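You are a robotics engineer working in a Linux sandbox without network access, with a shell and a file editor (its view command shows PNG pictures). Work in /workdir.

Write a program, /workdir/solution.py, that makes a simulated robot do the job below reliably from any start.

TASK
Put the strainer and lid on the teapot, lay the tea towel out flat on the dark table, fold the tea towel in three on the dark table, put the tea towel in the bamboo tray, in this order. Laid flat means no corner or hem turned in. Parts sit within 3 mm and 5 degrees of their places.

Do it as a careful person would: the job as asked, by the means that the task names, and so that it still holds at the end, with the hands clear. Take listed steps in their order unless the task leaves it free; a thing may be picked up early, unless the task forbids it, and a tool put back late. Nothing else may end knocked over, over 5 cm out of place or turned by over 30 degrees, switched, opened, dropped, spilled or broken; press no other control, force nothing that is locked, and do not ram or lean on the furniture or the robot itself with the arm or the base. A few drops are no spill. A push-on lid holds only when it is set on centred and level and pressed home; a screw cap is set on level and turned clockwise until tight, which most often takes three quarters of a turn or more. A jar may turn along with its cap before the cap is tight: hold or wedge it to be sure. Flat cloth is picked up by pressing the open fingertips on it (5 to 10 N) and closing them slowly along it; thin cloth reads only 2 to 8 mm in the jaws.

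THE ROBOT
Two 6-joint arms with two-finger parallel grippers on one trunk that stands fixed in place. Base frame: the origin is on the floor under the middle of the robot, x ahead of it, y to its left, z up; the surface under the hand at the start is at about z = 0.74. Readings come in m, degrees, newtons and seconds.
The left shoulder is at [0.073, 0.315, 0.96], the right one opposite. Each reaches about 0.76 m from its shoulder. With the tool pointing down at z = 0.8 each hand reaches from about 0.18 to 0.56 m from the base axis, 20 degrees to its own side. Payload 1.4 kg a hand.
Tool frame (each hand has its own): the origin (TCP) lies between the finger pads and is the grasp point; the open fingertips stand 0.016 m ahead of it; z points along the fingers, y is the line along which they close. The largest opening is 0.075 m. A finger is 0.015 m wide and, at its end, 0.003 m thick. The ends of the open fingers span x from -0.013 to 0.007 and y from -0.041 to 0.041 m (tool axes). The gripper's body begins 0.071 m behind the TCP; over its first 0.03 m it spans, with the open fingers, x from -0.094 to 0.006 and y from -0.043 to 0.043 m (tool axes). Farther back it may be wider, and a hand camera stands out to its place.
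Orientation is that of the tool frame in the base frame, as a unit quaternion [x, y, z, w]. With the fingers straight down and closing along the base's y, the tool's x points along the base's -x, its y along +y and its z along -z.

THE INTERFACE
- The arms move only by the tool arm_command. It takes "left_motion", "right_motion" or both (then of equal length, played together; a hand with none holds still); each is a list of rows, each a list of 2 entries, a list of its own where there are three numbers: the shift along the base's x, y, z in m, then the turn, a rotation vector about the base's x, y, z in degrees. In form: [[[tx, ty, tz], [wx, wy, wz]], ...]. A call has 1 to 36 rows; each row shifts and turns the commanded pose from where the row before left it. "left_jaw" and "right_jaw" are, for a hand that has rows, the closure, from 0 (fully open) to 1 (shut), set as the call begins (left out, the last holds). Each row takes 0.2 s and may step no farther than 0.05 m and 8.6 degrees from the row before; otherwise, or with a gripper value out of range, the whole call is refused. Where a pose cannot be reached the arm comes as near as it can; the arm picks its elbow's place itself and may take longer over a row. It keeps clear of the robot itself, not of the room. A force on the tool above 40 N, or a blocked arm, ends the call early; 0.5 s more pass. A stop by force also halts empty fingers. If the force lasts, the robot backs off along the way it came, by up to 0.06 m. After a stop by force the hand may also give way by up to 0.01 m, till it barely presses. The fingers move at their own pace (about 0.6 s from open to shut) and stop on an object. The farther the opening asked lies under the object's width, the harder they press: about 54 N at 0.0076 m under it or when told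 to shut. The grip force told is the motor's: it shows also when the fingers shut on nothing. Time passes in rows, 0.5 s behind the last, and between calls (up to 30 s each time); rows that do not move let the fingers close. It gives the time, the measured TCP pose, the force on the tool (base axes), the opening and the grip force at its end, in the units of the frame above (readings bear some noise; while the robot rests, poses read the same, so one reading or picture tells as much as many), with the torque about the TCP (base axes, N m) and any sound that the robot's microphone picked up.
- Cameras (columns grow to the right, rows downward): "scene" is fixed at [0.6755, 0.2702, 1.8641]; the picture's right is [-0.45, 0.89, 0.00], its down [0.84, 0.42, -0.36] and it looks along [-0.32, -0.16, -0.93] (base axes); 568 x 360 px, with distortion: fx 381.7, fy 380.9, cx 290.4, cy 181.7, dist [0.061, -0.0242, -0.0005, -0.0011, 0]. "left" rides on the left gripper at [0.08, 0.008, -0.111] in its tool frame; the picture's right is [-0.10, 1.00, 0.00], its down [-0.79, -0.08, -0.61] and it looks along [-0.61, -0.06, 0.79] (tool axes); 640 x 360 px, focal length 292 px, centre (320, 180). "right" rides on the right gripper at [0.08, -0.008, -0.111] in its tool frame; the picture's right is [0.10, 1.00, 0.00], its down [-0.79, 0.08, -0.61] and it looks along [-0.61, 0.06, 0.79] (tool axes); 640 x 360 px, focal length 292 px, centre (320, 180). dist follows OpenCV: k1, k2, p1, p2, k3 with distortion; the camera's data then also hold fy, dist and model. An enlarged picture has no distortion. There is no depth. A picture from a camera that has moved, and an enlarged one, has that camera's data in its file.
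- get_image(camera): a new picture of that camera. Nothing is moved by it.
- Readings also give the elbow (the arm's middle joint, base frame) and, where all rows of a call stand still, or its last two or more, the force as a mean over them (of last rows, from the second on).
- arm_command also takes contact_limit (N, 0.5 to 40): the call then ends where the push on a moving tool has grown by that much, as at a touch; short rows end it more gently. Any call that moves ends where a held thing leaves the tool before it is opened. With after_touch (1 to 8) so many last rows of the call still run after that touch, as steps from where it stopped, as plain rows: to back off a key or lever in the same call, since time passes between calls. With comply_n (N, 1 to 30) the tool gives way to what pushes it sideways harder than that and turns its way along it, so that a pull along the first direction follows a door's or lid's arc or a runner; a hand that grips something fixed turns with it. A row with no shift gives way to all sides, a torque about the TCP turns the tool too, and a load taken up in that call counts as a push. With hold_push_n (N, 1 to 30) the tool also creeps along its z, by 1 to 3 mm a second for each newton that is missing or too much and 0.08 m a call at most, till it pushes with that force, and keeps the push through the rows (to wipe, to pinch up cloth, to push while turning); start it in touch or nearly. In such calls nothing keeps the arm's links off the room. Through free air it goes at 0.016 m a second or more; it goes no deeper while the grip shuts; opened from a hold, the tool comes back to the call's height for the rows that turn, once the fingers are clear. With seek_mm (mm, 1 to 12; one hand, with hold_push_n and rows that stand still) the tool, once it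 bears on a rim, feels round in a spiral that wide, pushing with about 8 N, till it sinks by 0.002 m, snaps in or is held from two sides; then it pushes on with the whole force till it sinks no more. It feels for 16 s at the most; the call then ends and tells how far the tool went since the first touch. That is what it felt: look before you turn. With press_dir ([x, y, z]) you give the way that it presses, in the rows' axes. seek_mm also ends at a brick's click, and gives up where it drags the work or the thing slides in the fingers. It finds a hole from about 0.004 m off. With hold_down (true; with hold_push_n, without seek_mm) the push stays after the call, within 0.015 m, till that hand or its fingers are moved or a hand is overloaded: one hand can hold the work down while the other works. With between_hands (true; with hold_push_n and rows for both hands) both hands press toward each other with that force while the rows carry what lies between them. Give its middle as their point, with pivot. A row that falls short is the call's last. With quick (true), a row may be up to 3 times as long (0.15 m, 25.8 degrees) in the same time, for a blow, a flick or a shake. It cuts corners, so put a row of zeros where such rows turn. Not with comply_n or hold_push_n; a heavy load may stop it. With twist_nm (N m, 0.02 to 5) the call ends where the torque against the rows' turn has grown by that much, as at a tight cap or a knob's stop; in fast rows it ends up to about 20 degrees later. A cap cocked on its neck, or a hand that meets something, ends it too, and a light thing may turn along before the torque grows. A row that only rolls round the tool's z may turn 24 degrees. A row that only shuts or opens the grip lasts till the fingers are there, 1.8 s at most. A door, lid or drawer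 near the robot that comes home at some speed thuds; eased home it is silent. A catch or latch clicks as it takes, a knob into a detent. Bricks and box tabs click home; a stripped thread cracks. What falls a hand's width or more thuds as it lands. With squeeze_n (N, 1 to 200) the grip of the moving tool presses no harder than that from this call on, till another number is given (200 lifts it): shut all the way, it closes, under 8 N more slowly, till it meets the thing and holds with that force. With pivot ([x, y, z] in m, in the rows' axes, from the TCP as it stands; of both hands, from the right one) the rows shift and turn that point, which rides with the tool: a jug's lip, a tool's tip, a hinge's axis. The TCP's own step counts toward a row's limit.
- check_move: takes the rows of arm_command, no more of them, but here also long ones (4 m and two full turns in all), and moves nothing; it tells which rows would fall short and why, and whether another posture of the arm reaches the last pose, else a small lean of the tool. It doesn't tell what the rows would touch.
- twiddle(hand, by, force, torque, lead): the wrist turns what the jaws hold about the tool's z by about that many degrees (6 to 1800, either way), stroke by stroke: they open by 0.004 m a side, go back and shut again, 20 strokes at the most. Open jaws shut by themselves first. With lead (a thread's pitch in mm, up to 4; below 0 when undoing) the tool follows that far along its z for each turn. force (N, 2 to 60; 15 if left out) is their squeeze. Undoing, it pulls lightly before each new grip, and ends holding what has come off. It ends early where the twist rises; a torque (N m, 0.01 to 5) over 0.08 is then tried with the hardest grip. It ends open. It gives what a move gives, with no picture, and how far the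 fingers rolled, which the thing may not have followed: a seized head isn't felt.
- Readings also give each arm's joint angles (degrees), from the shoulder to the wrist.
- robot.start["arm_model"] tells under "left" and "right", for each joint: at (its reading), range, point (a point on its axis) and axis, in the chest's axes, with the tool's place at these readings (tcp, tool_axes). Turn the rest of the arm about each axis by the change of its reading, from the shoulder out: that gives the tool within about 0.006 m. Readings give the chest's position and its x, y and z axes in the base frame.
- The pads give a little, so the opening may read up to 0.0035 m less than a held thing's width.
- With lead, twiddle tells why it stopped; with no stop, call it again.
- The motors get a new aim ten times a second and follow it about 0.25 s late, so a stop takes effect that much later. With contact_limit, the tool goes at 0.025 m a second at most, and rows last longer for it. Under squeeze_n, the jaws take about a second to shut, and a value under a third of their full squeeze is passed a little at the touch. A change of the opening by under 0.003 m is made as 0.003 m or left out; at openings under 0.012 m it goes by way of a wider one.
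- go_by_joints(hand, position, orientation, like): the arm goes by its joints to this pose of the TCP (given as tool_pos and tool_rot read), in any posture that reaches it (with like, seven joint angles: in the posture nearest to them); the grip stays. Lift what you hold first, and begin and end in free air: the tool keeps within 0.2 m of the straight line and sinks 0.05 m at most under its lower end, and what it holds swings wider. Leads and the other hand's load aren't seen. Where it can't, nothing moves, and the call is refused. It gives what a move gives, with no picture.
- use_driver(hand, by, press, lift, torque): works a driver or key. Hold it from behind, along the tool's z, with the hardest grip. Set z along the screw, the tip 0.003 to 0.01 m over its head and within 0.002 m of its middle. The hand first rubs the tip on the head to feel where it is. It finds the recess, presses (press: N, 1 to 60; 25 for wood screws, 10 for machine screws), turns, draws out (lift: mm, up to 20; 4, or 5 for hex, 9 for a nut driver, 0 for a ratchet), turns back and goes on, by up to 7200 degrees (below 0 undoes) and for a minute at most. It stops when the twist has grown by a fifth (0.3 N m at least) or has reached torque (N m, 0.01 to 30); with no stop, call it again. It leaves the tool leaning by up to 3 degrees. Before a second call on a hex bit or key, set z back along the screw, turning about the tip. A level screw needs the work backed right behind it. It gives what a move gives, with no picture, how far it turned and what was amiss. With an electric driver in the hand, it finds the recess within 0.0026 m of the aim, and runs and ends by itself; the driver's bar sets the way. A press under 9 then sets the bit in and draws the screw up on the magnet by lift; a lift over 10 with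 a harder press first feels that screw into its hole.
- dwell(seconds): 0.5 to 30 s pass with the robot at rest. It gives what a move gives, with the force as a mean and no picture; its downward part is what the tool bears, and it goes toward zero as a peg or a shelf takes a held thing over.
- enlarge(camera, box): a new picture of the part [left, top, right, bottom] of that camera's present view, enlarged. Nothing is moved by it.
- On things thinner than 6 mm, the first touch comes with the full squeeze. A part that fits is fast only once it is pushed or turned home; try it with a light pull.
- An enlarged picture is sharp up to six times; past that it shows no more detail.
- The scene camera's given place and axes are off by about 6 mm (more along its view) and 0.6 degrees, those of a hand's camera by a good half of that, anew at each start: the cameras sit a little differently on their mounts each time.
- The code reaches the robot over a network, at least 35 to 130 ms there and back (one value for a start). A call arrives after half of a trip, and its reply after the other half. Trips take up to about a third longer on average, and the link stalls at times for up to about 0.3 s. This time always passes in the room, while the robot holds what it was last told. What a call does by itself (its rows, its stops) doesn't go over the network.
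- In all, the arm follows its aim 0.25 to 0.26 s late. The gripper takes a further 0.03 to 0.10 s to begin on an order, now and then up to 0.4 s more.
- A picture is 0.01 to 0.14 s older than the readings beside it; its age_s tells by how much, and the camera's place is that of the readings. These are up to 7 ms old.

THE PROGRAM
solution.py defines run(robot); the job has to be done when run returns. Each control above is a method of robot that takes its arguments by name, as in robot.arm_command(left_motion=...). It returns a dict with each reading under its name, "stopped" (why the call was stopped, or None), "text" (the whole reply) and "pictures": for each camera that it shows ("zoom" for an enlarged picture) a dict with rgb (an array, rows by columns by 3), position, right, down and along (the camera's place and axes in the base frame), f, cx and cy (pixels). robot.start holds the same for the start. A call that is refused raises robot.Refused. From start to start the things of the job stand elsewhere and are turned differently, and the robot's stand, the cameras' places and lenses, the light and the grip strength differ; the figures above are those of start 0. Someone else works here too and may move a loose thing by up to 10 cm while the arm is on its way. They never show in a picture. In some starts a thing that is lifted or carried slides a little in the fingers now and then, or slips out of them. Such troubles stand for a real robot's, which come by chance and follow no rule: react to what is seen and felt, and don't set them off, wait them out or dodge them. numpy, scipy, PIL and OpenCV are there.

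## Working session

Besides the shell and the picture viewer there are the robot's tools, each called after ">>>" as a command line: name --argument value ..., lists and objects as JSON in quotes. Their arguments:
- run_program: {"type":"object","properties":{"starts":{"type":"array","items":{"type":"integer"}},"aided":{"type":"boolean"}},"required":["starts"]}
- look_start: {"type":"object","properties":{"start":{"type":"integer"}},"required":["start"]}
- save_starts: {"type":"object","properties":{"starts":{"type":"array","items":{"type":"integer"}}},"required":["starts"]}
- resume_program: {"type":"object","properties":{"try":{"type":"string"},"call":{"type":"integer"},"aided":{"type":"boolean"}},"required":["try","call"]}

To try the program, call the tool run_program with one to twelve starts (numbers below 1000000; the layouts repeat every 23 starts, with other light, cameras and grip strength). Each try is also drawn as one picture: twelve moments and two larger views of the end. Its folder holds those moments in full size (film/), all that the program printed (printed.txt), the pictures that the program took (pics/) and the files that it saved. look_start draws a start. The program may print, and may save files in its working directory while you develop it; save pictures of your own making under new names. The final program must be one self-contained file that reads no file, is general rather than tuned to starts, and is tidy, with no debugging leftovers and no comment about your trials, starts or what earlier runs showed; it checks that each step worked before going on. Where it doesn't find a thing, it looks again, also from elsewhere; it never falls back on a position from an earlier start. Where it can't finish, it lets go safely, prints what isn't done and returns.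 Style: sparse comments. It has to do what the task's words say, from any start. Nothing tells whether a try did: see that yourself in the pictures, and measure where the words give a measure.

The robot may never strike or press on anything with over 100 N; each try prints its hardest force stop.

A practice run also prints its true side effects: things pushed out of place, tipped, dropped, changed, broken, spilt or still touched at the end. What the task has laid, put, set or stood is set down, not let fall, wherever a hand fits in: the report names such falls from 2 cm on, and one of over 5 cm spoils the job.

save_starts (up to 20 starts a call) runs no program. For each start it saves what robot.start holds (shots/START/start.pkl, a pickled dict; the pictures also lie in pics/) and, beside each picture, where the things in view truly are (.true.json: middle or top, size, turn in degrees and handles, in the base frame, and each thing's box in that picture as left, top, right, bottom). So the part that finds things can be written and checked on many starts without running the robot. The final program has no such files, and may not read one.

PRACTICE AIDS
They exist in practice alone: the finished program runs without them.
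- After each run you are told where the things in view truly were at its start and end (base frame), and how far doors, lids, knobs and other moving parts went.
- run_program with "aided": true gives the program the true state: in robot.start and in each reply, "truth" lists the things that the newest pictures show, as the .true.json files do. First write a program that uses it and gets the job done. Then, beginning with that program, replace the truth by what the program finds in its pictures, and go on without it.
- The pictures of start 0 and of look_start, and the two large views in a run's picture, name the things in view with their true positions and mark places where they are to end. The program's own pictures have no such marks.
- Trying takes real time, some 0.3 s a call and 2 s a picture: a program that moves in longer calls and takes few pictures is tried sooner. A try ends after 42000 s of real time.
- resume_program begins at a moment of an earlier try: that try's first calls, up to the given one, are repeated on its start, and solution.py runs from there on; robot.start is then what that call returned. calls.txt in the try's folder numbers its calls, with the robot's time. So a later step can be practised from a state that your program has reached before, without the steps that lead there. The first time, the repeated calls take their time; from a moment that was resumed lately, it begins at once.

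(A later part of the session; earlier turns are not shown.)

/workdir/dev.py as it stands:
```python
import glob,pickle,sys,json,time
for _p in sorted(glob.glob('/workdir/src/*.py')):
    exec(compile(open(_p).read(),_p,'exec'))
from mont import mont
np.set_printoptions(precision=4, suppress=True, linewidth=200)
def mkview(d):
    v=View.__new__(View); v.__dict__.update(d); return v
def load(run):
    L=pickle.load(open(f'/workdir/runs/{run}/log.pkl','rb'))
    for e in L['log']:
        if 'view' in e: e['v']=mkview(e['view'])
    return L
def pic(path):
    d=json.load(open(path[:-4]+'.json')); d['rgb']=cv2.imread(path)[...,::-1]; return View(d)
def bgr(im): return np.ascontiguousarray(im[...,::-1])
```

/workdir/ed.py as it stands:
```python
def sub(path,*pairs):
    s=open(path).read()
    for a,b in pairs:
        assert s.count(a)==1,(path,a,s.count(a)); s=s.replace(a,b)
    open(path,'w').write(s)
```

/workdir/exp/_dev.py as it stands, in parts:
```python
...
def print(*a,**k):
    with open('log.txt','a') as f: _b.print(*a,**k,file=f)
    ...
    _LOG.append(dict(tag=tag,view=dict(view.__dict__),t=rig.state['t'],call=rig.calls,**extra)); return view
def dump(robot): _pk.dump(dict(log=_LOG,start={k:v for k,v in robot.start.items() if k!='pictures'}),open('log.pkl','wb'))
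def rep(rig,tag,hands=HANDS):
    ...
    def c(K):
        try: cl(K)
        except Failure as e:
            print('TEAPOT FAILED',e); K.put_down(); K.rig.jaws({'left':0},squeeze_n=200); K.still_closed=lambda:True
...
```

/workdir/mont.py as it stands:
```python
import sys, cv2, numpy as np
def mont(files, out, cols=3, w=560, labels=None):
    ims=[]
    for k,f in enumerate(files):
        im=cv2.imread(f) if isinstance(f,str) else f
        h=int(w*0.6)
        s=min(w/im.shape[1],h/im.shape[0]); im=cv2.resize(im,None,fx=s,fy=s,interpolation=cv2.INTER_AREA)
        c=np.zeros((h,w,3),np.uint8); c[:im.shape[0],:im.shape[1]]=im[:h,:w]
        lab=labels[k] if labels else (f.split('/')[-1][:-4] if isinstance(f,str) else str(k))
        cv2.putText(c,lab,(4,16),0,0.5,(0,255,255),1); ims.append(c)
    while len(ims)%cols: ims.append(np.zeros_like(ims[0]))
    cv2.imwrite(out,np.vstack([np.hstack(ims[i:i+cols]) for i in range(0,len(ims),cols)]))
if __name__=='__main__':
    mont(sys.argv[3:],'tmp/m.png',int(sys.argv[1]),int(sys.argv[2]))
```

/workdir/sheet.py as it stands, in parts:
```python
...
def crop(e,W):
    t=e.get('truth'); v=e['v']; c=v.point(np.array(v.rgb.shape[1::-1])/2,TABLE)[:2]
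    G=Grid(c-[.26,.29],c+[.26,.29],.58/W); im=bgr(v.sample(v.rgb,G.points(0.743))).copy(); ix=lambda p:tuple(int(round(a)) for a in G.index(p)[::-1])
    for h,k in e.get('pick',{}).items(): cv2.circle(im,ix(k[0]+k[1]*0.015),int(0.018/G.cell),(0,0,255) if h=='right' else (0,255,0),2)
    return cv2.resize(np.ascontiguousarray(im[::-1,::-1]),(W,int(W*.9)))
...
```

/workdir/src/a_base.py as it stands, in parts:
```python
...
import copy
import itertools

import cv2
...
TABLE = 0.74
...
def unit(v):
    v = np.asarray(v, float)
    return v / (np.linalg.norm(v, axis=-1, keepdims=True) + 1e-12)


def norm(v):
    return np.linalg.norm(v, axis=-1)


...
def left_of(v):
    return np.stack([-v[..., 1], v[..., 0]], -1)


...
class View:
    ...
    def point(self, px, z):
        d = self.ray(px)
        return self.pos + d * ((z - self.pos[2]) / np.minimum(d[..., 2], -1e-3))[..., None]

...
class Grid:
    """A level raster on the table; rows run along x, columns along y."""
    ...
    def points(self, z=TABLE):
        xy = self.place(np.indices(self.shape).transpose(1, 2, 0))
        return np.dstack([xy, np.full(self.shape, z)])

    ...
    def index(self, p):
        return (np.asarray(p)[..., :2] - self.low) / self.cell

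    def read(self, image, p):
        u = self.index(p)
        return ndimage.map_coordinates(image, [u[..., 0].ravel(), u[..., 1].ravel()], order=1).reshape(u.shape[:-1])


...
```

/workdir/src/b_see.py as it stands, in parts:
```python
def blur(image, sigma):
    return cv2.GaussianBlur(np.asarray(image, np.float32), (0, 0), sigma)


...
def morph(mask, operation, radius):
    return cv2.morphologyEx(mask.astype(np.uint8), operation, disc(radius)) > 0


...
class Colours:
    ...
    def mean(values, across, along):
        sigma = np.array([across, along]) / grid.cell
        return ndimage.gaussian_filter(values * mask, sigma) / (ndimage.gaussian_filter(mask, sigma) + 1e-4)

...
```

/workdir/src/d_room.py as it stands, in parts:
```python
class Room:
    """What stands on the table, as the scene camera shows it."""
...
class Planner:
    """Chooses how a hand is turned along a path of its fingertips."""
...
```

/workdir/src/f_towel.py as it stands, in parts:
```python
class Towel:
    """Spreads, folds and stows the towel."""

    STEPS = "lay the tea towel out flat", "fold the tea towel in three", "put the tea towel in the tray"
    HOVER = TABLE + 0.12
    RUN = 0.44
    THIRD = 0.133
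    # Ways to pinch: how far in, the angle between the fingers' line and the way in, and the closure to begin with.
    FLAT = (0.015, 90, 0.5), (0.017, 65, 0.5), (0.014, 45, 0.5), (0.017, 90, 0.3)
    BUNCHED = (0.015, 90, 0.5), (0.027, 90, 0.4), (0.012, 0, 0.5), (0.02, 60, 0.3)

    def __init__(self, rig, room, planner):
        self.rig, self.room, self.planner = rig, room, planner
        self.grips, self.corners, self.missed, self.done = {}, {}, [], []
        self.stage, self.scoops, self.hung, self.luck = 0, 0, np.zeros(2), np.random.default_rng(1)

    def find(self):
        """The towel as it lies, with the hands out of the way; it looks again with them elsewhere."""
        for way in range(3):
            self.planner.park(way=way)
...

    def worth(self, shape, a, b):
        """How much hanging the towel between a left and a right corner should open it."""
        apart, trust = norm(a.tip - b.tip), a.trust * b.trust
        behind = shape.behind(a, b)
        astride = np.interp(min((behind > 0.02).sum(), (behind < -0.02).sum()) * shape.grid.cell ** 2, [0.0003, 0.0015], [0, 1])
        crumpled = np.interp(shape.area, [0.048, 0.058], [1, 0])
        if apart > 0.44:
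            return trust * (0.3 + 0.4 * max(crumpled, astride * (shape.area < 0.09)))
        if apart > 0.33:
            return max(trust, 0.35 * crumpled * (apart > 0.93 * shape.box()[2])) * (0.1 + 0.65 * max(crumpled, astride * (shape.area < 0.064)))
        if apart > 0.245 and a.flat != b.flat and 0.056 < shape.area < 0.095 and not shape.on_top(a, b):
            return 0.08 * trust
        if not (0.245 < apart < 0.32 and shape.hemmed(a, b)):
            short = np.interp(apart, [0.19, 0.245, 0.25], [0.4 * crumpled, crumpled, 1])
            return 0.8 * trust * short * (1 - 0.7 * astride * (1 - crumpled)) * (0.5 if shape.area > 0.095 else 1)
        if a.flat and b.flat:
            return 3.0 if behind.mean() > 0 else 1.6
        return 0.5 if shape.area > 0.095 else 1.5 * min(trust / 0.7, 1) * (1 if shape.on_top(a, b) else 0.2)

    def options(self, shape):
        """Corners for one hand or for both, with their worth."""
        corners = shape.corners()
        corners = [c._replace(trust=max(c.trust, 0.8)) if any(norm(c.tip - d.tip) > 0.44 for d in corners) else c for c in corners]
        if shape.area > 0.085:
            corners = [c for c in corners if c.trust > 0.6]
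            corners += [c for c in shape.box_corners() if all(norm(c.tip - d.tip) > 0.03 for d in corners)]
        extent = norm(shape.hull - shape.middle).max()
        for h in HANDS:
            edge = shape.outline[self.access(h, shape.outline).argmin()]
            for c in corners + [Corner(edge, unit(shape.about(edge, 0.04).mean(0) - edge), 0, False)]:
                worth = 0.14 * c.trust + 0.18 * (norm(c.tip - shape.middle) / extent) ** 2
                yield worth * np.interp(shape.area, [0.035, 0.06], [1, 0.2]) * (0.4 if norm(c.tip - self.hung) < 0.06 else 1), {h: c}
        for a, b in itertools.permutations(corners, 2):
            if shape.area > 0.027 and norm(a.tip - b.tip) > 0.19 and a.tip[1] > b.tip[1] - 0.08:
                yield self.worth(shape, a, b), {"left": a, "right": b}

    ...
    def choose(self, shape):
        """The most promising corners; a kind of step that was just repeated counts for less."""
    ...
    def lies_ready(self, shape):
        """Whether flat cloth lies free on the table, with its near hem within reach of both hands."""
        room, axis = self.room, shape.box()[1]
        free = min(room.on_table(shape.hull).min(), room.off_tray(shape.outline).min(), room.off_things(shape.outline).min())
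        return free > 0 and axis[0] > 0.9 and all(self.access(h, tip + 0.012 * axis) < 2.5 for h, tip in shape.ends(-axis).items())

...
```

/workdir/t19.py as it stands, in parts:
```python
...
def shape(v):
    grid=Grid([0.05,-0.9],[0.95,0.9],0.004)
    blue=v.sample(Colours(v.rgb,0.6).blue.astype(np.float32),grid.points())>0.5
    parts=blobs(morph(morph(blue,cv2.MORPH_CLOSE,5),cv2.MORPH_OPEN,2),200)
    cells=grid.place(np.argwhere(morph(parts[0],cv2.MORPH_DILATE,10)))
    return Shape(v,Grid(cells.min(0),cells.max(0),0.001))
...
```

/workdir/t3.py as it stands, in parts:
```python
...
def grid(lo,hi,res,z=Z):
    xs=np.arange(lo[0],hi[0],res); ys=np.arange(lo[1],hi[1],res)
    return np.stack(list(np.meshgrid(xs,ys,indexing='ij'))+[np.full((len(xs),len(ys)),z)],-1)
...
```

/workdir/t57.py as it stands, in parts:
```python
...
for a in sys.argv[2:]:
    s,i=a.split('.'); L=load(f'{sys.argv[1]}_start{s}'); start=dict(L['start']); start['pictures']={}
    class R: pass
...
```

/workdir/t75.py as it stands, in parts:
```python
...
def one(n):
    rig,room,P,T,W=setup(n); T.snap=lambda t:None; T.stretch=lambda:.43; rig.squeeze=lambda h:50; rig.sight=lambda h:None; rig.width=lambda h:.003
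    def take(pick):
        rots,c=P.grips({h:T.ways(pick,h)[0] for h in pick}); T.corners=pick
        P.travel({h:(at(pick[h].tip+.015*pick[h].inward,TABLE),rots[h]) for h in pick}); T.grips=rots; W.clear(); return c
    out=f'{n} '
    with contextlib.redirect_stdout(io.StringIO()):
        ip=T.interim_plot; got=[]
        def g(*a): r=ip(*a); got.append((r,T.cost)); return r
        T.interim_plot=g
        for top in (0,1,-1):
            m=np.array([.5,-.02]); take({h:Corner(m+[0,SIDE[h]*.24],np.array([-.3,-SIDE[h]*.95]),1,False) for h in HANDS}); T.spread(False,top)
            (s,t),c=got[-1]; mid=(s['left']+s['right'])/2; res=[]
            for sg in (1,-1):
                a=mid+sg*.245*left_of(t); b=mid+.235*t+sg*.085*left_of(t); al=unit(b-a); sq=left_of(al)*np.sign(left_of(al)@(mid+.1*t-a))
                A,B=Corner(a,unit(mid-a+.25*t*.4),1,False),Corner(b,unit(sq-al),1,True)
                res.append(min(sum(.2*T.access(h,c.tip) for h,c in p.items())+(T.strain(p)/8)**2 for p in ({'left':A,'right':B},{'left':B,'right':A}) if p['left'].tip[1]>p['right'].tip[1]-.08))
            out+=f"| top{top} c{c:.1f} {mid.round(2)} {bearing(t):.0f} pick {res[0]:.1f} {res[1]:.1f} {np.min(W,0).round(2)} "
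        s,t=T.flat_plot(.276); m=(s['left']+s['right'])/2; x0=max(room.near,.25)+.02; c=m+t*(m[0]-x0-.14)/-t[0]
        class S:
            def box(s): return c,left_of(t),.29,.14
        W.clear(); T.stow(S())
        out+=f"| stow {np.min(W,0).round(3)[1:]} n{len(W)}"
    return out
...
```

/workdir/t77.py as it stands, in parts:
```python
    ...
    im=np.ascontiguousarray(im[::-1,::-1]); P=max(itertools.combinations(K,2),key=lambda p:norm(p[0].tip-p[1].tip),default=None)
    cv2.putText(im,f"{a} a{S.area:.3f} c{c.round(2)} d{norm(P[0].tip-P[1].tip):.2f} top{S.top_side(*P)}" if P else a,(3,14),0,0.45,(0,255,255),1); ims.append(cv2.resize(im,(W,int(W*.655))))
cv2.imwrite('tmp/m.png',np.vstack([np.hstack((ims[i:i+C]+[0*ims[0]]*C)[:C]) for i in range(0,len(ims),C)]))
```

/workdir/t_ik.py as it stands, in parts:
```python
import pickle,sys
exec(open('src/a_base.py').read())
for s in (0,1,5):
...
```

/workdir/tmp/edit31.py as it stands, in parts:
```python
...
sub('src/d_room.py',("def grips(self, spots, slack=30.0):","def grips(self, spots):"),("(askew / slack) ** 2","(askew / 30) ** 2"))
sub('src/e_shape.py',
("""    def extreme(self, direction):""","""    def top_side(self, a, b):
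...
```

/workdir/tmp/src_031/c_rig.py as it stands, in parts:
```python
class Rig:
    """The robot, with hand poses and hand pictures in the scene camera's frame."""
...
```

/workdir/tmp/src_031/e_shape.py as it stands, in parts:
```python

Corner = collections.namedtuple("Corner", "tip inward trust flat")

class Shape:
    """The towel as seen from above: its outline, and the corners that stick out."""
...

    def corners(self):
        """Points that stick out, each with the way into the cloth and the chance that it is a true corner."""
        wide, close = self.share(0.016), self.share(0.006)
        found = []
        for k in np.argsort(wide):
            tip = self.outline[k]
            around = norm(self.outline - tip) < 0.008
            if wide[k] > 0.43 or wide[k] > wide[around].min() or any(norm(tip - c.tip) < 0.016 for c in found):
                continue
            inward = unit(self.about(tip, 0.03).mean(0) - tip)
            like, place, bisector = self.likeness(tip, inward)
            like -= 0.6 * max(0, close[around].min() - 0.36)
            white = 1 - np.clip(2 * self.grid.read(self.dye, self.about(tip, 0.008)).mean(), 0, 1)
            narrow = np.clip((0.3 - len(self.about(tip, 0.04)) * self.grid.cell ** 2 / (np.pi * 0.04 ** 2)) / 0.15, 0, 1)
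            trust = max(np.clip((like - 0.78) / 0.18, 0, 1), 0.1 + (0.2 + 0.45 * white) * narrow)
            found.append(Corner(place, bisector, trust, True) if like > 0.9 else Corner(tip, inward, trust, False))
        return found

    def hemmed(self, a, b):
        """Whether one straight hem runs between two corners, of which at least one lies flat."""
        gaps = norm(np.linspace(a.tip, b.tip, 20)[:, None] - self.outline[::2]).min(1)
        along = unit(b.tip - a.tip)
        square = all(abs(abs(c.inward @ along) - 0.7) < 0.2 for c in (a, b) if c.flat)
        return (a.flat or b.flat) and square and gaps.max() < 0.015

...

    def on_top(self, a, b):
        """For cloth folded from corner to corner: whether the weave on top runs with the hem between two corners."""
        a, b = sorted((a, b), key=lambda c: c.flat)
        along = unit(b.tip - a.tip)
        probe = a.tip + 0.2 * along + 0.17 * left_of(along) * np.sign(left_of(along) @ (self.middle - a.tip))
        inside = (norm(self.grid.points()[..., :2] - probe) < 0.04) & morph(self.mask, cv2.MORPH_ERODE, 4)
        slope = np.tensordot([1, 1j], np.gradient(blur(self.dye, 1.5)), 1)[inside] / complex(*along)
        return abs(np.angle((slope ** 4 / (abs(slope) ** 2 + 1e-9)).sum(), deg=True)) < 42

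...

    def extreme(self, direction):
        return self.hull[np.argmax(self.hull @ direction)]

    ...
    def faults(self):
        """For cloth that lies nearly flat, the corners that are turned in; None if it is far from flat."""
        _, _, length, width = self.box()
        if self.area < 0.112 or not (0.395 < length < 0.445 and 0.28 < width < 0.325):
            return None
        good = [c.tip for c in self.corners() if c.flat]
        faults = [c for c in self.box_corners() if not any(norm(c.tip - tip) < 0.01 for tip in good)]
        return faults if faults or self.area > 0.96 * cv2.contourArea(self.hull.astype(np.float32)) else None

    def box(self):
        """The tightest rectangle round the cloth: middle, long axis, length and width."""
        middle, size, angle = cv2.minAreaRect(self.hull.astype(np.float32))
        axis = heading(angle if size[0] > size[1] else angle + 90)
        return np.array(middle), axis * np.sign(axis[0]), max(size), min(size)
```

```bash
cd /workdir; cat > t81.py <<'E'
# cache shapes' corners of all logged looks
from dev import *
from multiprocessing import Pool
import os
def one(d):
    out=[]
    try: L=[e for e in load(d)['log'] if e['tag']=='look']
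    except Exception: return out
    for i,e in enumerate(L):
        if not e.get('truth'): continue
        v=e['v']; c=v.point(np.array(v.rgb.shape[1::-1])/2,TABLE)[:2]; S=Shape(v,Grid(c-.33,c+.33,.001))
        if S.area<.01: continue
        K=S.corners() if callable(S.corners) else S.corners
        if len(K)<2: continue
        a,b=max(itertools.combinations(K,2),key=lambda p:norm(p[0].tip-p[1].tip)); ac=left_of(unit(b.tip-a.tip)); off=(S.cells-a.tip)@ac
        if off.max()<-off.min(): a,b,ac,off=b,a,-ac,-off
        tops=[S.on_top(min((a,b),key=lambda w:norm(w.tip-k.tip))._replace(flat=False),k._replace(flat=True)) if (k.tip-a.tip)@ac>.1 else None for k in K]
        out.append(dict(run=d,i=i,area=S.area,K=[tuple(k) for k in K],a=a.tip,b=b.tip,ac=ac,off=(off.min(),off.max()),back=(off<-.03).sum()*1e-6,tops=tops,true=np.array(e['truth']['own_corners'])[:,:2],open=e['truth']['lies_open'],did=e.get('did',''),prev=L[i-1].get('did','') if i else '',pick=e.get('pick'),next=L[i+1]['truth']['lies_open'] if i+1<len(L) and L[i+1].get('truth') else None))
    return out
if __name__=='__main__':
    ds=[d[5:] for r in ('019','020','021','022','031') for d in sorted(glob.glob(f'runs/{r}_start*'))]
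    pickle.dump(sum(Pool(2).map(one,ds),[]),open('tmp/looks.pkl','wb'))
E
time python3 t81.py; cat > t82.py <<'E'
from dev import *
D=pickle.load(open('tmp/looks.pkl','rb')); print(len(D))
rows=[]
for e in D:
    span=norm(e['a']-e['b'])
    if span<.41 or not .045<e['area']<.095 or e['back']>.004: continue
    T=e['true']; T=T+np.median([k[0]-T[norm(T-k[0]).argmin()] for k in e['K'] if k[3] and norm(T-k[0]).min()<.035] or [[0,0]],0)
    for k,top in zip(e['K'],e['tops']):
        d=sorted([norm(k[0]-e['a']),norm(k[0]-e['b'])]); rows.append((span,(k[0]-e['a'])@e['ac'],*d,k[2],k[3],norm(T-k[0]).min()<.025,e['area']))
R=np.array(rows,float); print(len(R))
for name,m in (('wedge extreme',R[:,2]<.001),('wedge other',(R[:,2]>.001)&(R[:,2]<.06))):
    for lo,hi in ((.41,.425),(.425,.44),(.44,.46),(.46,.6)):
        q=m&(R[:,0]>lo)&(R[:,0]<=hi); print(name,lo,q.sum(),R[q,6].mean().round(2))
P=R[(R[:,1]>.1)&(R[:,5]==0)]
for lo,hi in ((.1,.15),(.15,.18),(.18,.2),(.2,.22),(.22,.3)):
    q=(P[:,1]>lo)&(P[:,1]<=hi); print('nonflat off',lo,q.sum(),P[q,6].mean().round(2))
for lo,hi in ((.1,.3),(.3,.33),(.33,.36),(.36,.38),(.38,.4),(.4,.5)):
    q=(P[:,3]>lo)&(P[:,3]<=hi); print('nonflat long',lo,q.sum(),P[q,6].mean().round(2), np.sort(P[q&(P[:,6]>0),2]).round(2)[::3])
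P=R[(R[:,1]>.1)&(R[:,5]==1)]; print('flat',len(P),P[:,6].mean(),np.percentile(P[:,1:4],[2,10,50,90,98],axis=0))
E
python3 t82.py; python3 t75.py 8 12 17 20 21 4 0 15 1 3 11
```

```text
550
923
wedge extreme 0.41 10 0.7
wedge extreme 0.425 12 0.58
wedge extreme 0.44 48 0.75
wedge extreme 0.46 250 0.97
wedge other 0.41 7 0.43
wedge other 0.425 6 0.33
wedge other 0.44 31 0.32
wedge other 0.46 115 0.28
nonflat off 0.1 41 0.2
nonflat off 0.15 37 0.41
nonflat off 0.18 15 0.6
nonflat off 0.2 23 0.78
nonflat off 0.22 7 0.86
nonflat long 0.1 7 0.0 []
nonflat long 0.3 13 0.08 [0.24]
nonflat long 0.33 11 0.36 [0.21 0.26]
nonflat long 0.36 24 0.75 [0.19 0.22 0.25 0.26 0.26 0.27]
nonflat long 0.38 38 0.61 [0.15 0.18 0.21 0.23 0.25 0.26 0.27 0.28]
nonflat long 0.4 30 0.33 [0.13 0.23 0.27 0.28]
flat 213 1.0 [[0.1449 0.1834 0.3371]
 [0.1755 0.2148 0.3697]
 [0.2165 0.2657 0.3974]
 [0.2405 0.2884 0.4095]
 [0.2495 0.2931 0.4147]]
real	1m36.480s
user	3m0.878s
sys	0m4.913s
multiprocessing.pool.RemoteTraceback: 
"""
Traceback (most recent call last):
  File "/workdir/t75.py", line 15, in one
    m=np.array([.5,-.02]); take({h:Corner(m+[0,SIDE[h]*.24],np.array([-.3,-SIDE[h]*.95]),1,False) for h in HANDS}); T.spread(False,top)
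                                                                                                                    ~~~~~~~~^^^^^^^^^^^
  File "/workdir/src/f_towel.py", line 341, in spread
    self.lay_peaks(span, top)
    ~~~~~~~~~~~~~~^^^^^^^^^^^
  File "/workdir/src/f_towel.py", line 308, in lay_peaks
    angles = [*range(140, 221, 10)] + [*range(-40, 41, 10)] * (abs(top) or self.variant('away', (0, 1)))
                                                                           ^^^^^^^^^^^^
AttributeError: 'Towel' object has no attribute 'variant'
"""

The above exception was the direct cause of the following exception:

Traceback (most recent call last):
  File "/workdir/t75.py", line 29, in <module>
    for l in Pool(2).map(one,list(map(int,sys.argv[1:])) or range(23)): print(l)
             ~~~~~~~~~~~^^^^^^^^^^^^^^^^^^^^^^^^^^^^^^^^^^^^^^^^^^^^^^
AttributeError: 'Towel' object has no attribute 'variant'
```

```bash
cd /workdir; python3 - <<'E'
from ed import sub
sub('src/f_towel.py',("""        angles = [*range(140, 221, 10)] + [*range(-40, 41, 10)] * (abs(top) or self.variant('away', (0, 1)))
""","""        angles = [*range(-40, 41, 10)] + [*range(140, 221, 10)] * abs(top)
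"""))
E
sed -i 's/out+=f"| stow.*$/pass/; s/W.clear(); T.stow(S())/pass/; s/ {np.min(W,0).round(2)} "/ "/' t75.py; time python3 t75.py
```

```text
0 | top0 c3.1 [ 0.29 -0.09] 0 pick 0.1 6.3 | top1 c0.9 [ 0.3  -0.12] 0 pick 0.1 123.4 | top-1 c0.5 [0.29 0.15] 0 pick 77.3 0.0 
1 | top0 c3.7 [ 0.3  -0.15] 0 pick 0.0 108.1 | top1 c0.7 [ 0.31 -0.16] 0 pick 0.1 202.3 | top-1 c1.7 [ 0.55 -0.16] -170 pick 151.4 0.0 
2 | top0 c3.7 [ 0.28 -0.01] 0 pick 0.4 0.6 | top1 c0.6 [ 0.31 -0.15] 0 pick 0.1 132.4 | top-1 c1.3 [ 0.56 -0.04] -170 pick 4.0 0.0 
3 | top0 c3.7 [ 0.29 -0.19] 0 pick 0.0 284.5 | top1 c0.8 [ 0.28 -0.18] 0 pick 0.0 156.3 | top-1 c5.2 [ 0.55 -0.22] -170 pick 1446.0 0.3 
4 | top0 c3.8 [ 0.29 -0.18] 0 pick 0.0 231.9 | top1 c0.9 [ 0.28 -0.18] 0 pick 0.0 163.3 | top-1 c2.6 [ 0.55 -0.18] -170 pick 407.9 0.1 
5 | top0 c2.8 [ 0.28 -0.07] 0 pick 0.1 1.1 | top1 c0.7 [ 0.3  -0.13] 0 pick 0.0 46.5 | top-1 c1.5 [ 0.54 -0.12] 180 pick 0.4 0.0 
6 | top0 c3.5 [ 0.29 -0.15] 0 pick 0.0 95.9 | top1 c0.6 [ 0.29 -0.16] 0 pick 0.0 135.9 | top-1 c2.5 [ 0.56 -0.1 ] -170 pick 34.3 0.4 
7 | top0 c4.5 [ 0.31 -0.18] 0 pick 0.0 371.8 | top1 c1.4 [ 0.31 -0.15] 0 pick 0.1 262.8 | top-1 c1.5 [ 0.57 -0.12] -170 pick 17.4 0.0 
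8 | top0 c4.7 [ 0.32 -0.15] 0 pick 0.1 374.0 | top1 c1.6 [ 0.32 -0.16] 0 pick 0.1 443.8 | top-1 c3.8 [ 0.58 -0.15] -160 pick 1188.6 0.0 
9 | top0 c3.9 [ 0.3  -0.12] 0 pick 0.1 25.3 | top1 c0.8 [ 0.31 -0.13] 0 pick 0.1 106.3 | top-1 c1.4 [ 0.57 -0.09] -170 pick 5.3 0.0 
10 | top0 c3.3 [ 0.29 -0.1 ] 0 pick 0.1 14.6 | top1 c0.6 [ 0.29 -0.16] 0 pick 0.0 125.6 | top-1 c1.3 [ 0.56 -0.1 ] -170 pick 14.7 0.0 
11 | top0 c3.8 [ 0.3  -0.12] 0 pick 0.1 75.1 | top1 c0.9 [ 0.3  -0.12] 0 pick 0.1 75.1 | top-1 c1.5 [ 0.57 -0.04] -170 pick 0.9 0.1 
12 | top0 c5.1 [ 0.33 -0.18] 0 pick 0.1 523.4 | top1 c1.9 [0.59 0.06] 170 pick 0.2 4.8 | top-1 c2.1 [ 0.59 -0.04] -170 pick 0.9 0.0 
13 | top0 c4.1 [ 0.3  -0.13] 0 pick 0.1 94.0 | top1 c1.0 [ 0.32 -0.15] 0 pick 0.1 222.9 | top-1 c1.7 [ 0.57 -0.07] -170 pick 38.4 0.1 
14 | top0 c3.6 [ 0.31 -0.13] 0 pick 0.1 92.5 | top1 c0.7 [ 0.31 -0.13] 0 pick 0.1 92.5 | top-1 c2.0 [ 0.55 -0.12] -170 pick 18.1 0.1 
15 | top0 c3.8 [ 0.27 -0.06] 0 pick 0.1 0.9 | top1 c1.7 [ 0.3  -0.24] -10 pick 0.0 1097.7 | top-1 c1.8 [0.27 0.18] 0 pick 162.1 0.1 
16 | top0 c3.6 [ 0.29 -0.15] 0 pick 0.0 78.4 | top1 c0.6 [ 0.3  -0.13] 0 pick 0.1 71.4 | top-1 c1.3 [ 0.56 -0.04] -170 pick 1.1 0.0 
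17 | top0 c4.1 [ 0.33 -0.19] 0 pick 0.1 492.1 | top1 c1.0 [ 0.33 -0.16] -10 pick 0.1 444.5 | top-1 c2.3 [ 0.56 -0.18] -170 pick 256.8 0.0 
18 | top0 c5.3 [0.33 0.12] 0 pick 105.1 0.2 | top1 c1.8 [0.58 0.09] 170 pick 0.0 6.1 | top-1 c2.0 [ 0.58 -0.03] -170 pick 0.6 0.0 
19 | top0 c2.7 [0.28 0.08] 0 pick 1.1 0.1 | top1 c0.8 [ 0.29 -0.1 ] 0 pick 0.1 8.2 | top-1 c0.9 [0.28 0.09] 0 pick 1.4 0.1 
20 | top0 c5.9 [ 0.28 -0.28] 0 pick 0.0 1320.6 | top1 c3.9 [ 0.28 -0.28] 0 pick 0.0 1320.6 | top-1 c11.1 [ 0.55 -0.27] -170 pick 2820.2 3.1 
21 | top0 c5.0 [ 0.35 -0.22] 0 pick 0.1 1046.2 | top1 c2.6 [ 0.35 -0.22] 0 pick 0.1 1046.2 | top-1 c7.8 [ 0.58 -0.21] -150 pick 7338.7 0.2 
22 | top0 c4.3 [ 0.31 -0.15] 0 pick 0.1 225.0 | top1 c1.4 [ 0.31 -0.16] 0 pick 0.0 290.9 | top-1 c1.5 [ 0.56 -0.13] -170 pick 38.3 0.0 
real	2m1.930s
user	3m49.744s
sys	0m2.733s
```

```bash
cd /workdir; cat > t83.py <<'E'
from dev import *
D=pickle.load(open('tmp/looks.pkl','rb')); C=collections.Counter(); odd=[]
for e in D:
    span=norm(e['a']-e['b'])
    if span<.43 or not .045<e['area']<.095 or e['back']>.004: continue
    pk=[(k,t) for k,t in zip(e['K'],e['tops']) if t is not None and k[3]]
    key=tuple(sorted(int(t) for _,t in pk)); C[key]+=1
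    if key in((0,0),(1,1)): odd.append(f"{e['run'][:3]}:{e['run'][9:]}.{e['i']}")
    if e['pick'] and len(e['pick'])==2 and e['next'] is not None:
        for k,t in pk:
            if any(norm(k[0]-c[0])<.01 for c in e['pick'].values()):
                d=norm(e['pick']['left'][0]-e['pick']['right'][0])
                if e['did']: print(e['run'],e['i'],'d %.2f'%d,'top' if t else 'bot',key,e['did'],e['next'])
print(C); print(' '.join(odd))
E
python3 t83.py | sort -k4,5 | awk '{printf "%s | ", $0; if (NR%2==0) print ""}' | sed 's/_start/:/g'
```

```text
Counter({(0, 1): 69, (): 30, (0,): 23, (1,): 19, (0, 0): 7, (1, 1): 6}) | 020:256 2 d 0.21 bot (0, 1) lay  0.57 | 
020:256 2 d 0.21 top (0, 1) lay  0.57 | 020:258 2 d 0.23 bot (0, 1) put_down  0.3 | 
020:258 2 d 0.23 top (0, 1) put_down  0.3 | 020:260 2 d 0.25 bot (0, 1) lay_flat  0.69 | 
021:284 7 d 0.25 bot (0, 1) lay_flat  0.88 | 021:287 2 d 0.25 bot (0, 1) lay_flat  0.87 | 
019:234 8 d 0.26 bot (0, 1) cast  0.63 | 021:287 4 d 0.26 bot (0, 1) lay_flat  0.7 | 
021:291 5 d 0.26 bot (0, 1) lay_flat  0.73 | 021:296 3 d 0.26 bot (0, 1) lay_flat  0.72 | 
022:303 2 d 0.26 bot (0, 1) lay_end  0.38 | 020:273 5 d 0.26 top (1, 1) put_down  0.56 | 
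020:273 7 d 0.26 top (0, 1) lay_flat  0.93 | 020:260 7 d 0.27 bot (0,) lay_flat  0.62 | 
020:265 4 d 0.27 bot (0, 1) put_down  0.17 | 020:265 7 d 0.27 bot (0, 1) lay_flat  0.92 | 
020:272 5 d 0.27 bot (0, 1) lay_flat  0.98 | 021:280 2 d 0.27 bot (0,) lay_flat  0.64 | 
021:288 3 d 0.27 bot (0, 1) lay_flat  0.65 | 021:291 2 d 0.27 bot (0, 1) lay_flat  0.7 | 
021:295 2 d 0.27 bot (0, 1) lay_flat  0.63 | 022:299 3 d 0.27 bot (0, 1) lay_end  0.34 | 
020:261 3 d 0.27 top (0, 1) lay_flat  0.95 | 020:268 3 d 0.27 top (0, 1) lay_flat  0.97 | 
022:299 5 d 0.27 top (0, 1) lay_end  0.54 | 031:323 4 d 0.27 top (0, 1) lay_end  0.52 | 
021:277 4 d 0.28 bot (0,) lay_flat  0.76 | 021:293 2 d 0.28 bot (0, 1) lay_flat  0.79 | 
022:303 6 d 0.28 bot (0,) lay_end  0.52 | 022:306 2 d 0.28 bot (0, 1) lay_end  0.46 | 
019:251 5 d 0.28 top (1, 1) cast  0.75 | 020:256 5 d 0.28 top (1, 1) lay_flat  0.93 | 
020:256 8 d 0.28 top (0, 1) lay_flat  0.8 | 021:293 4 d 0.28 top (0, 1) lay_flat  0.76 | 
021:296 5 d 0.28 top (0, 1) lay_flat  0.91 | 022:312 2 d 0.28 top (0, 1) lay_end  0.42 | 
022:320 4 d 0.28 top (1,) lay_end  0.51 | 020:262 6 d 0.29 bot (0, 1) lay_flat  0.91 | 
021:277 2 d 0.29 bot (0,) lay_flat  0.98 | 021:297 2 d 0.29 bot (0,) lay trail_out put_down  0.41 | 
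022:307 3 d 0.29 bot (0, 1) lay_end  0.4 | 022:320 2 d 0.29 bot (0, 1) lay_end  0.33 | 
020:256 3 d 0.29 top (0, 1) lay_flat  0.78 | 021:280 4 d 0.29 top (1,) lay_flat  0.83 | 
021:296 7 d 0.29 top (0, 1) lay_flat  0.83 | 022:301 3 d 0.29 top (1,) lay_end  0.45 | 
022:306 4 d 0.29 top (0, 1) lay_end  0.56 | 022:309 3 d 0.29 top (0, 1) put_down  0.12 | 
022:318 3 d 0.29 top (1,) lay  0.29 | 031:325 6 d 0.29 top (0, 1) lay_flat  0.99 | 
031:326 4 d 0.29 top (0, 1) lay_flat  0.98 | 031:337 2 d 0.29 top (0, 1) lay_flat  0.99 | 
019:233 2 d 0.32 top (1, 1) lay  0.81 | 031:343 3 d 0.33 bot (0, 0) lay lay_peaks  0.52 | 
031:343 3 d 0.33 bot (0, 0) lay lay_peaks  0.52 | 021:297 6 d 0.36 top (0, 1) lay  0.77 | 
021:280 6 d 0.37 bot (0,) lay  0.44 | 022:313 5 d 0.37 bot (0,) lay  0.76 | 
031:343 4 d 0.37 bot (0, 0) lay  0.34 | 031:322 2 d 0.38 top (0, 1) lay  0.89 | 
031:334 4 d 0.39 bot (0,) lay  0.57 | 020:254 8 d 0.39 top (1, 1) lay  0.85 | 
031:339 6 d 0.39 top (0, 1) lay  0.69 | 020:258 8 d 0.40 bot (0,) lay  0.48 | 
031:325 3 d 0.40 bot (0,) lay  0.45 | 031:339 4 d 0.40 top (1,) lay  0.89 | 
031:343 8 d 0.40 top (1,) lay  0.94 | 019:230 3 d 0.41 bot (0, 1) lay  0.4 | 
019:239 4 d 0.41 bot (0, 1) lay  0.41 | 019:242 4 d 0.41 bot (0, 0) lay  0.86 | 
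019:233.2 019:242.2 019:242.3 019:242.4 019:251.5 020:254.8 020:256.5 020:258.10 020:273.5 021:296.2 031:342.2 031:343.3 031:343.4 | 
```

```bash
cd /workdir; python3 - <<'E'
from ed import sub
s=open('src/e_shape.py').read()
a=s.index("    def on_top(self, a, b):"); b=s.index("    def extreme(self, direction):")
s=s[:a]+'''    def twist(self, a, b):
        """How far the weave on top, well inside a short hem, is turned from that hem; 180 is the most."""
        along = unit(b.tip - a.tip)
        probe = a.tip + 0.2 * along + 0.17 * left_of(along) * np.sign(left_of(along) @ (self.middle - a.tip))
        inside = (norm(self.grid.points()[..., :2] - probe) < 0.04) & morph(self.mask, cv2.MORPH_ERODE, 4)
        slope = np.tensordot([1, 1j], np.gradient(blur(self.dye, 1.5)), 1)[inside] / complex(*along)
        return abs(np.angle((slope ** 4 / (abs(slope) ** 2 + 1e-9)).sum(), deg=True))

    def layered(self, corners):
        """The corners as they are judged together; on cloth folded from corner to corner, the other two get their layer."""
        ends = max(itertools.product(corners, repeat=2), key=lambda pair: norm(pair[0].tip - pair[1].tip))
        span, across = norm(ends[0].tip - ends[1].tip), left_of(unit(ends[0].tip - ends[1].tip))
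        across = across * np.sign(across @ (self.middle - ends[0].tip))
        overhang = ((self.cells - ends[0].tip) @ across < -0.03).sum() * self.grid.cell ** 2
        if span < 0.4 or not 0.048 < self.area < 0.095 or overhang > 0.004:
            return [c._replace(trust=max(c.trust, 0.8)) if any(norm(c.tip - d.tip) > 0.44 for d in corners) else c for c in corners]
        found, peaks = [], {}
        for c in corners:
            near, far = sorted(ends, key=lambda end: norm(c.tip - end.tip))
            gap, height = norm(c.tip - near.tip), (c.tip - near.tip) @ across
            if gap < 0.05:
                found.append(c._replace(trust=max(c.trust, 0.3 if gap else np.interp(span, [0.4, 0.46], [0.5, 0.95]))))
            elif c.flat or height > 0.13 and norm(c.tip - far.tip) > 0.34:
                peak = c._replace(trust=max(c.trust, np.interp(height, [0.13, 0.21], [0.2, 0.8])))
                peaks.setdefault(near is ends[0], []).append((peak, self.twist(near, peak)))
        peaks = [max(side, key=lambda peak: peak[0].trust) for side in peaks.values()]
        limit = np.mean([twist for _, twist in peaks]) if len(peaks) == 2 and min(c.trust for c, _ in peaks) > 0.5 else 42
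        return found + [c._replace(layer=1 if twist < limit else -1) for c, twist in peaks]

    def top_side(self, left, right):
        """Seen from a fold between two corners: 1 if the upper layer's short hem is, or will be, on the left, -1 on the right, else 0."""
        behind = self.behind(left, right)
        if min(behind.max(), -behind.min()) > 0.13:
            far = self.cells[behind.argmin()]
            return int(np.sign(norm(far - right.tip) - norm(far - left.tip)))
        side = left_of(self.middle - (left.tip + right.tip) / 2)
        return int(np.sign(sum(c.trust * c.layer * np.sign(side @ (c.tip - self.middle)) for c in self.corners)))

'''+s[b:]
open('src/e_shape.py','w').write(s)
sub('src/e_shape.py',('"tip inward trust flat")','"tip inward trust flat layer", defaults=[0])'),
("    def corners(self):","    @functools.cached_property\n    def corners(self):"),
("""Corner(tip, inward, trust, False))
        return found
""","""Corner(tip, inward, trust, False))
        return found and self.layered(found)
"""),("for c in self.corners() if c.flat]","for c in self.corners if c.flat]"))
sub('src/a_base.py',("import itertools\n","import functools\nimport itertools\n"))
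s=open('src/f_towel.py').read()
a=s.index("    def worth(self, shape, a, b):"); b=s.index("        if shape.area > 0.085:")
s=s[:a]+'''    def worth(self, shape, a, b):
        """How much hanging the towel between a left and a right corner should open it."""
        apart, trust = norm(a.tip - b.tip), a.trust * b.trust
        if a.layer or b.layer:
            return 0 if a.layer and b.layer else trust * self.HEMS[apart < 0.33, a.layer + b.layer]
        behind = shape.behind(a, b)
        astride = np.interp(min((behind > 0.02).sum(), (behind < -0.02).sum()) * shape.grid.cell ** 2, [0.0003, 0.0015], [0, 1])
        crumpled = np.interp(shape.area, [0.048, 0.058], [1, 0])
        if apart > 0.44 or any(c.layer for c in shape.corners):
            return trust * (0.3 + 0.4 * max(crumpled, astride * (shape.area < 0.09))) * (1, 1.7, 1.3)[shape.top_side(a, b)]
        if apart > 0.33:
            return max(trust, 0.35 * crumpled * (apart > 0.93 * shape.box()[2])) * (0.1 + 0.65 * max(crumpled, astride * (shape.area < 0.064)))
        if not (0.245 < apart < 0.32 and shape.hemmed(a, b)):
            short = np.interp(apart, [0.19, 0.245, 0.25], [0.4 * crumpled, crumpled, 1])
            return 0.8 * trust * short * (1 - 0.7 * astride * (1 - crumpled)) * (0.5 if shape.area > 0.095 else 1)
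        if a.flat and b.flat:
            return 3.0 if behind.mean() > 0 else 1.6
        return 0.5 if shape.area > 0.095 else 1.5 * min(trust / 0.7, 1) * (1 if shape.twist(*((b, a) if a.flat else (a, b))) < 42 else 0.2)

    def options(self, shape):
        """Corners for one hand or for both, with their worth."""
        corners = shape.corners
'''+s[b:]
open('src/f_towel.py','w').write(s)
sub('src/f_towel.py',("""    def __init__(self, rig, room, planner):
""","""    # The worth of a hem of cloth folded from corner to corner: by whether it is a short one, and by its layer.
    HEMS = {(True, 1): 1.6, (True, -1): 0.2, (False, 1): 0.35, (False, -1): 0.03}

    def __init__(self, rig, room, planner):
"""),("(0.02, 60, 0.3)\n\n    # The worth","(0.02, 60, 0.3)\n    # The worth"),
("worth = 0.14 * c.trust + 0.18 *","worth = (0.14 + 0.2 * abs(c.layer)) * c.trust + 0.18 *"),
("if shape.area > 0.027 and norm(a.tip - b.tip) > 0.19 and","if shape.area > 0.027 and norm(a.tip - b.tip) > 0.18 and"))
E
sed -i 's/S\.corners()/S.corners/; s/top{S.top_side(\*P)}/top{S.top_side(*sorted(P,key=lambda c:-c.tip[1]))}/' t77.py; grep -ln "corners()" *.py exp/_dev.py | tr '\n' ' '
cat > t41.py <<'E'
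# re-run Towel.choose on logged looks: python3 t41.py RUN starts -> sheet (green/red = picks; +/- = layer)
from sheet import *
from multiprocessing import Pool
def one(s):
    L=load(f'{sys.argv[1]}_start{s}'); start=dict(L['start']); start['pictures']={}
    class R: pass
    r=R(); r.start=start; rig=Rig(r); ims=[]
    for i,e in list(enumerate(e for e in L['log'] if e['tag']=='look'))[slice(*[int(x) if x else None for x in os.environ.get('R',':').split(':')])]:
        room=Room(); room.__dict__.update(e['room']); T=Towel(rig,room,Planner(rig,room)); v=e['v']
        c=v.point(np.array(v.rgb.shape[1::-1])/2,TABLE)[:2]; sh=Shape(v,Grid(c-.33,c+.33,.001))
        if not float(os.environ.get('LO',0))<sh.area<float(os.environ.get('HI',1)) or sh.faults()==[] and T.lies_ready(sh): continue
        p=T.choose(sh); e['pick']={h:tuple(k) for h,k in p.items()}; im=crop(e,W)
        for k in sh.corners:
            if k.layer: q=((c+[.26,.29]-k.tip)/(.58/W))[::-1].astype(int); cv2.putText(im,'+-'[k.layer<0],(int(q[0])-16,int(q[1])+4),0,0.6,(255,0,255),2)
        cv2.putText(im,f"{s}.{i} {sh.area:.3f} "+(f"w{T.worth(sh,*p.values()):.2f} t{sh.top_side(*p.values())}" if len(p)==2 else ''),(3,12),0,0.38,(0,255,255),1); ims.append(im)
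    return ims
W=int(os.environ.get('W',158)); C=int(os.environ.get('C',12))
if __name__=='__main__':
    ims=sum(Pool(2).map(one,sys.argv[2:]),[])
    cv2.imwrite('tmp/m.png',np.vstack([np.hstack((ims[i:i+C]+[0*ims[0]]*C)[:C]) for i in range(0,len(ims),C)]))
E
time LO=.04 HI=.118 R=1: python3 t41.py 031 322 323 325 326 328 330 334 335 339 342 343
```

```text
solution.py t13.py t14.py t76.py t81.py 
real	0m27.262s
user	0m50.493s
sys	0m0.942s
```

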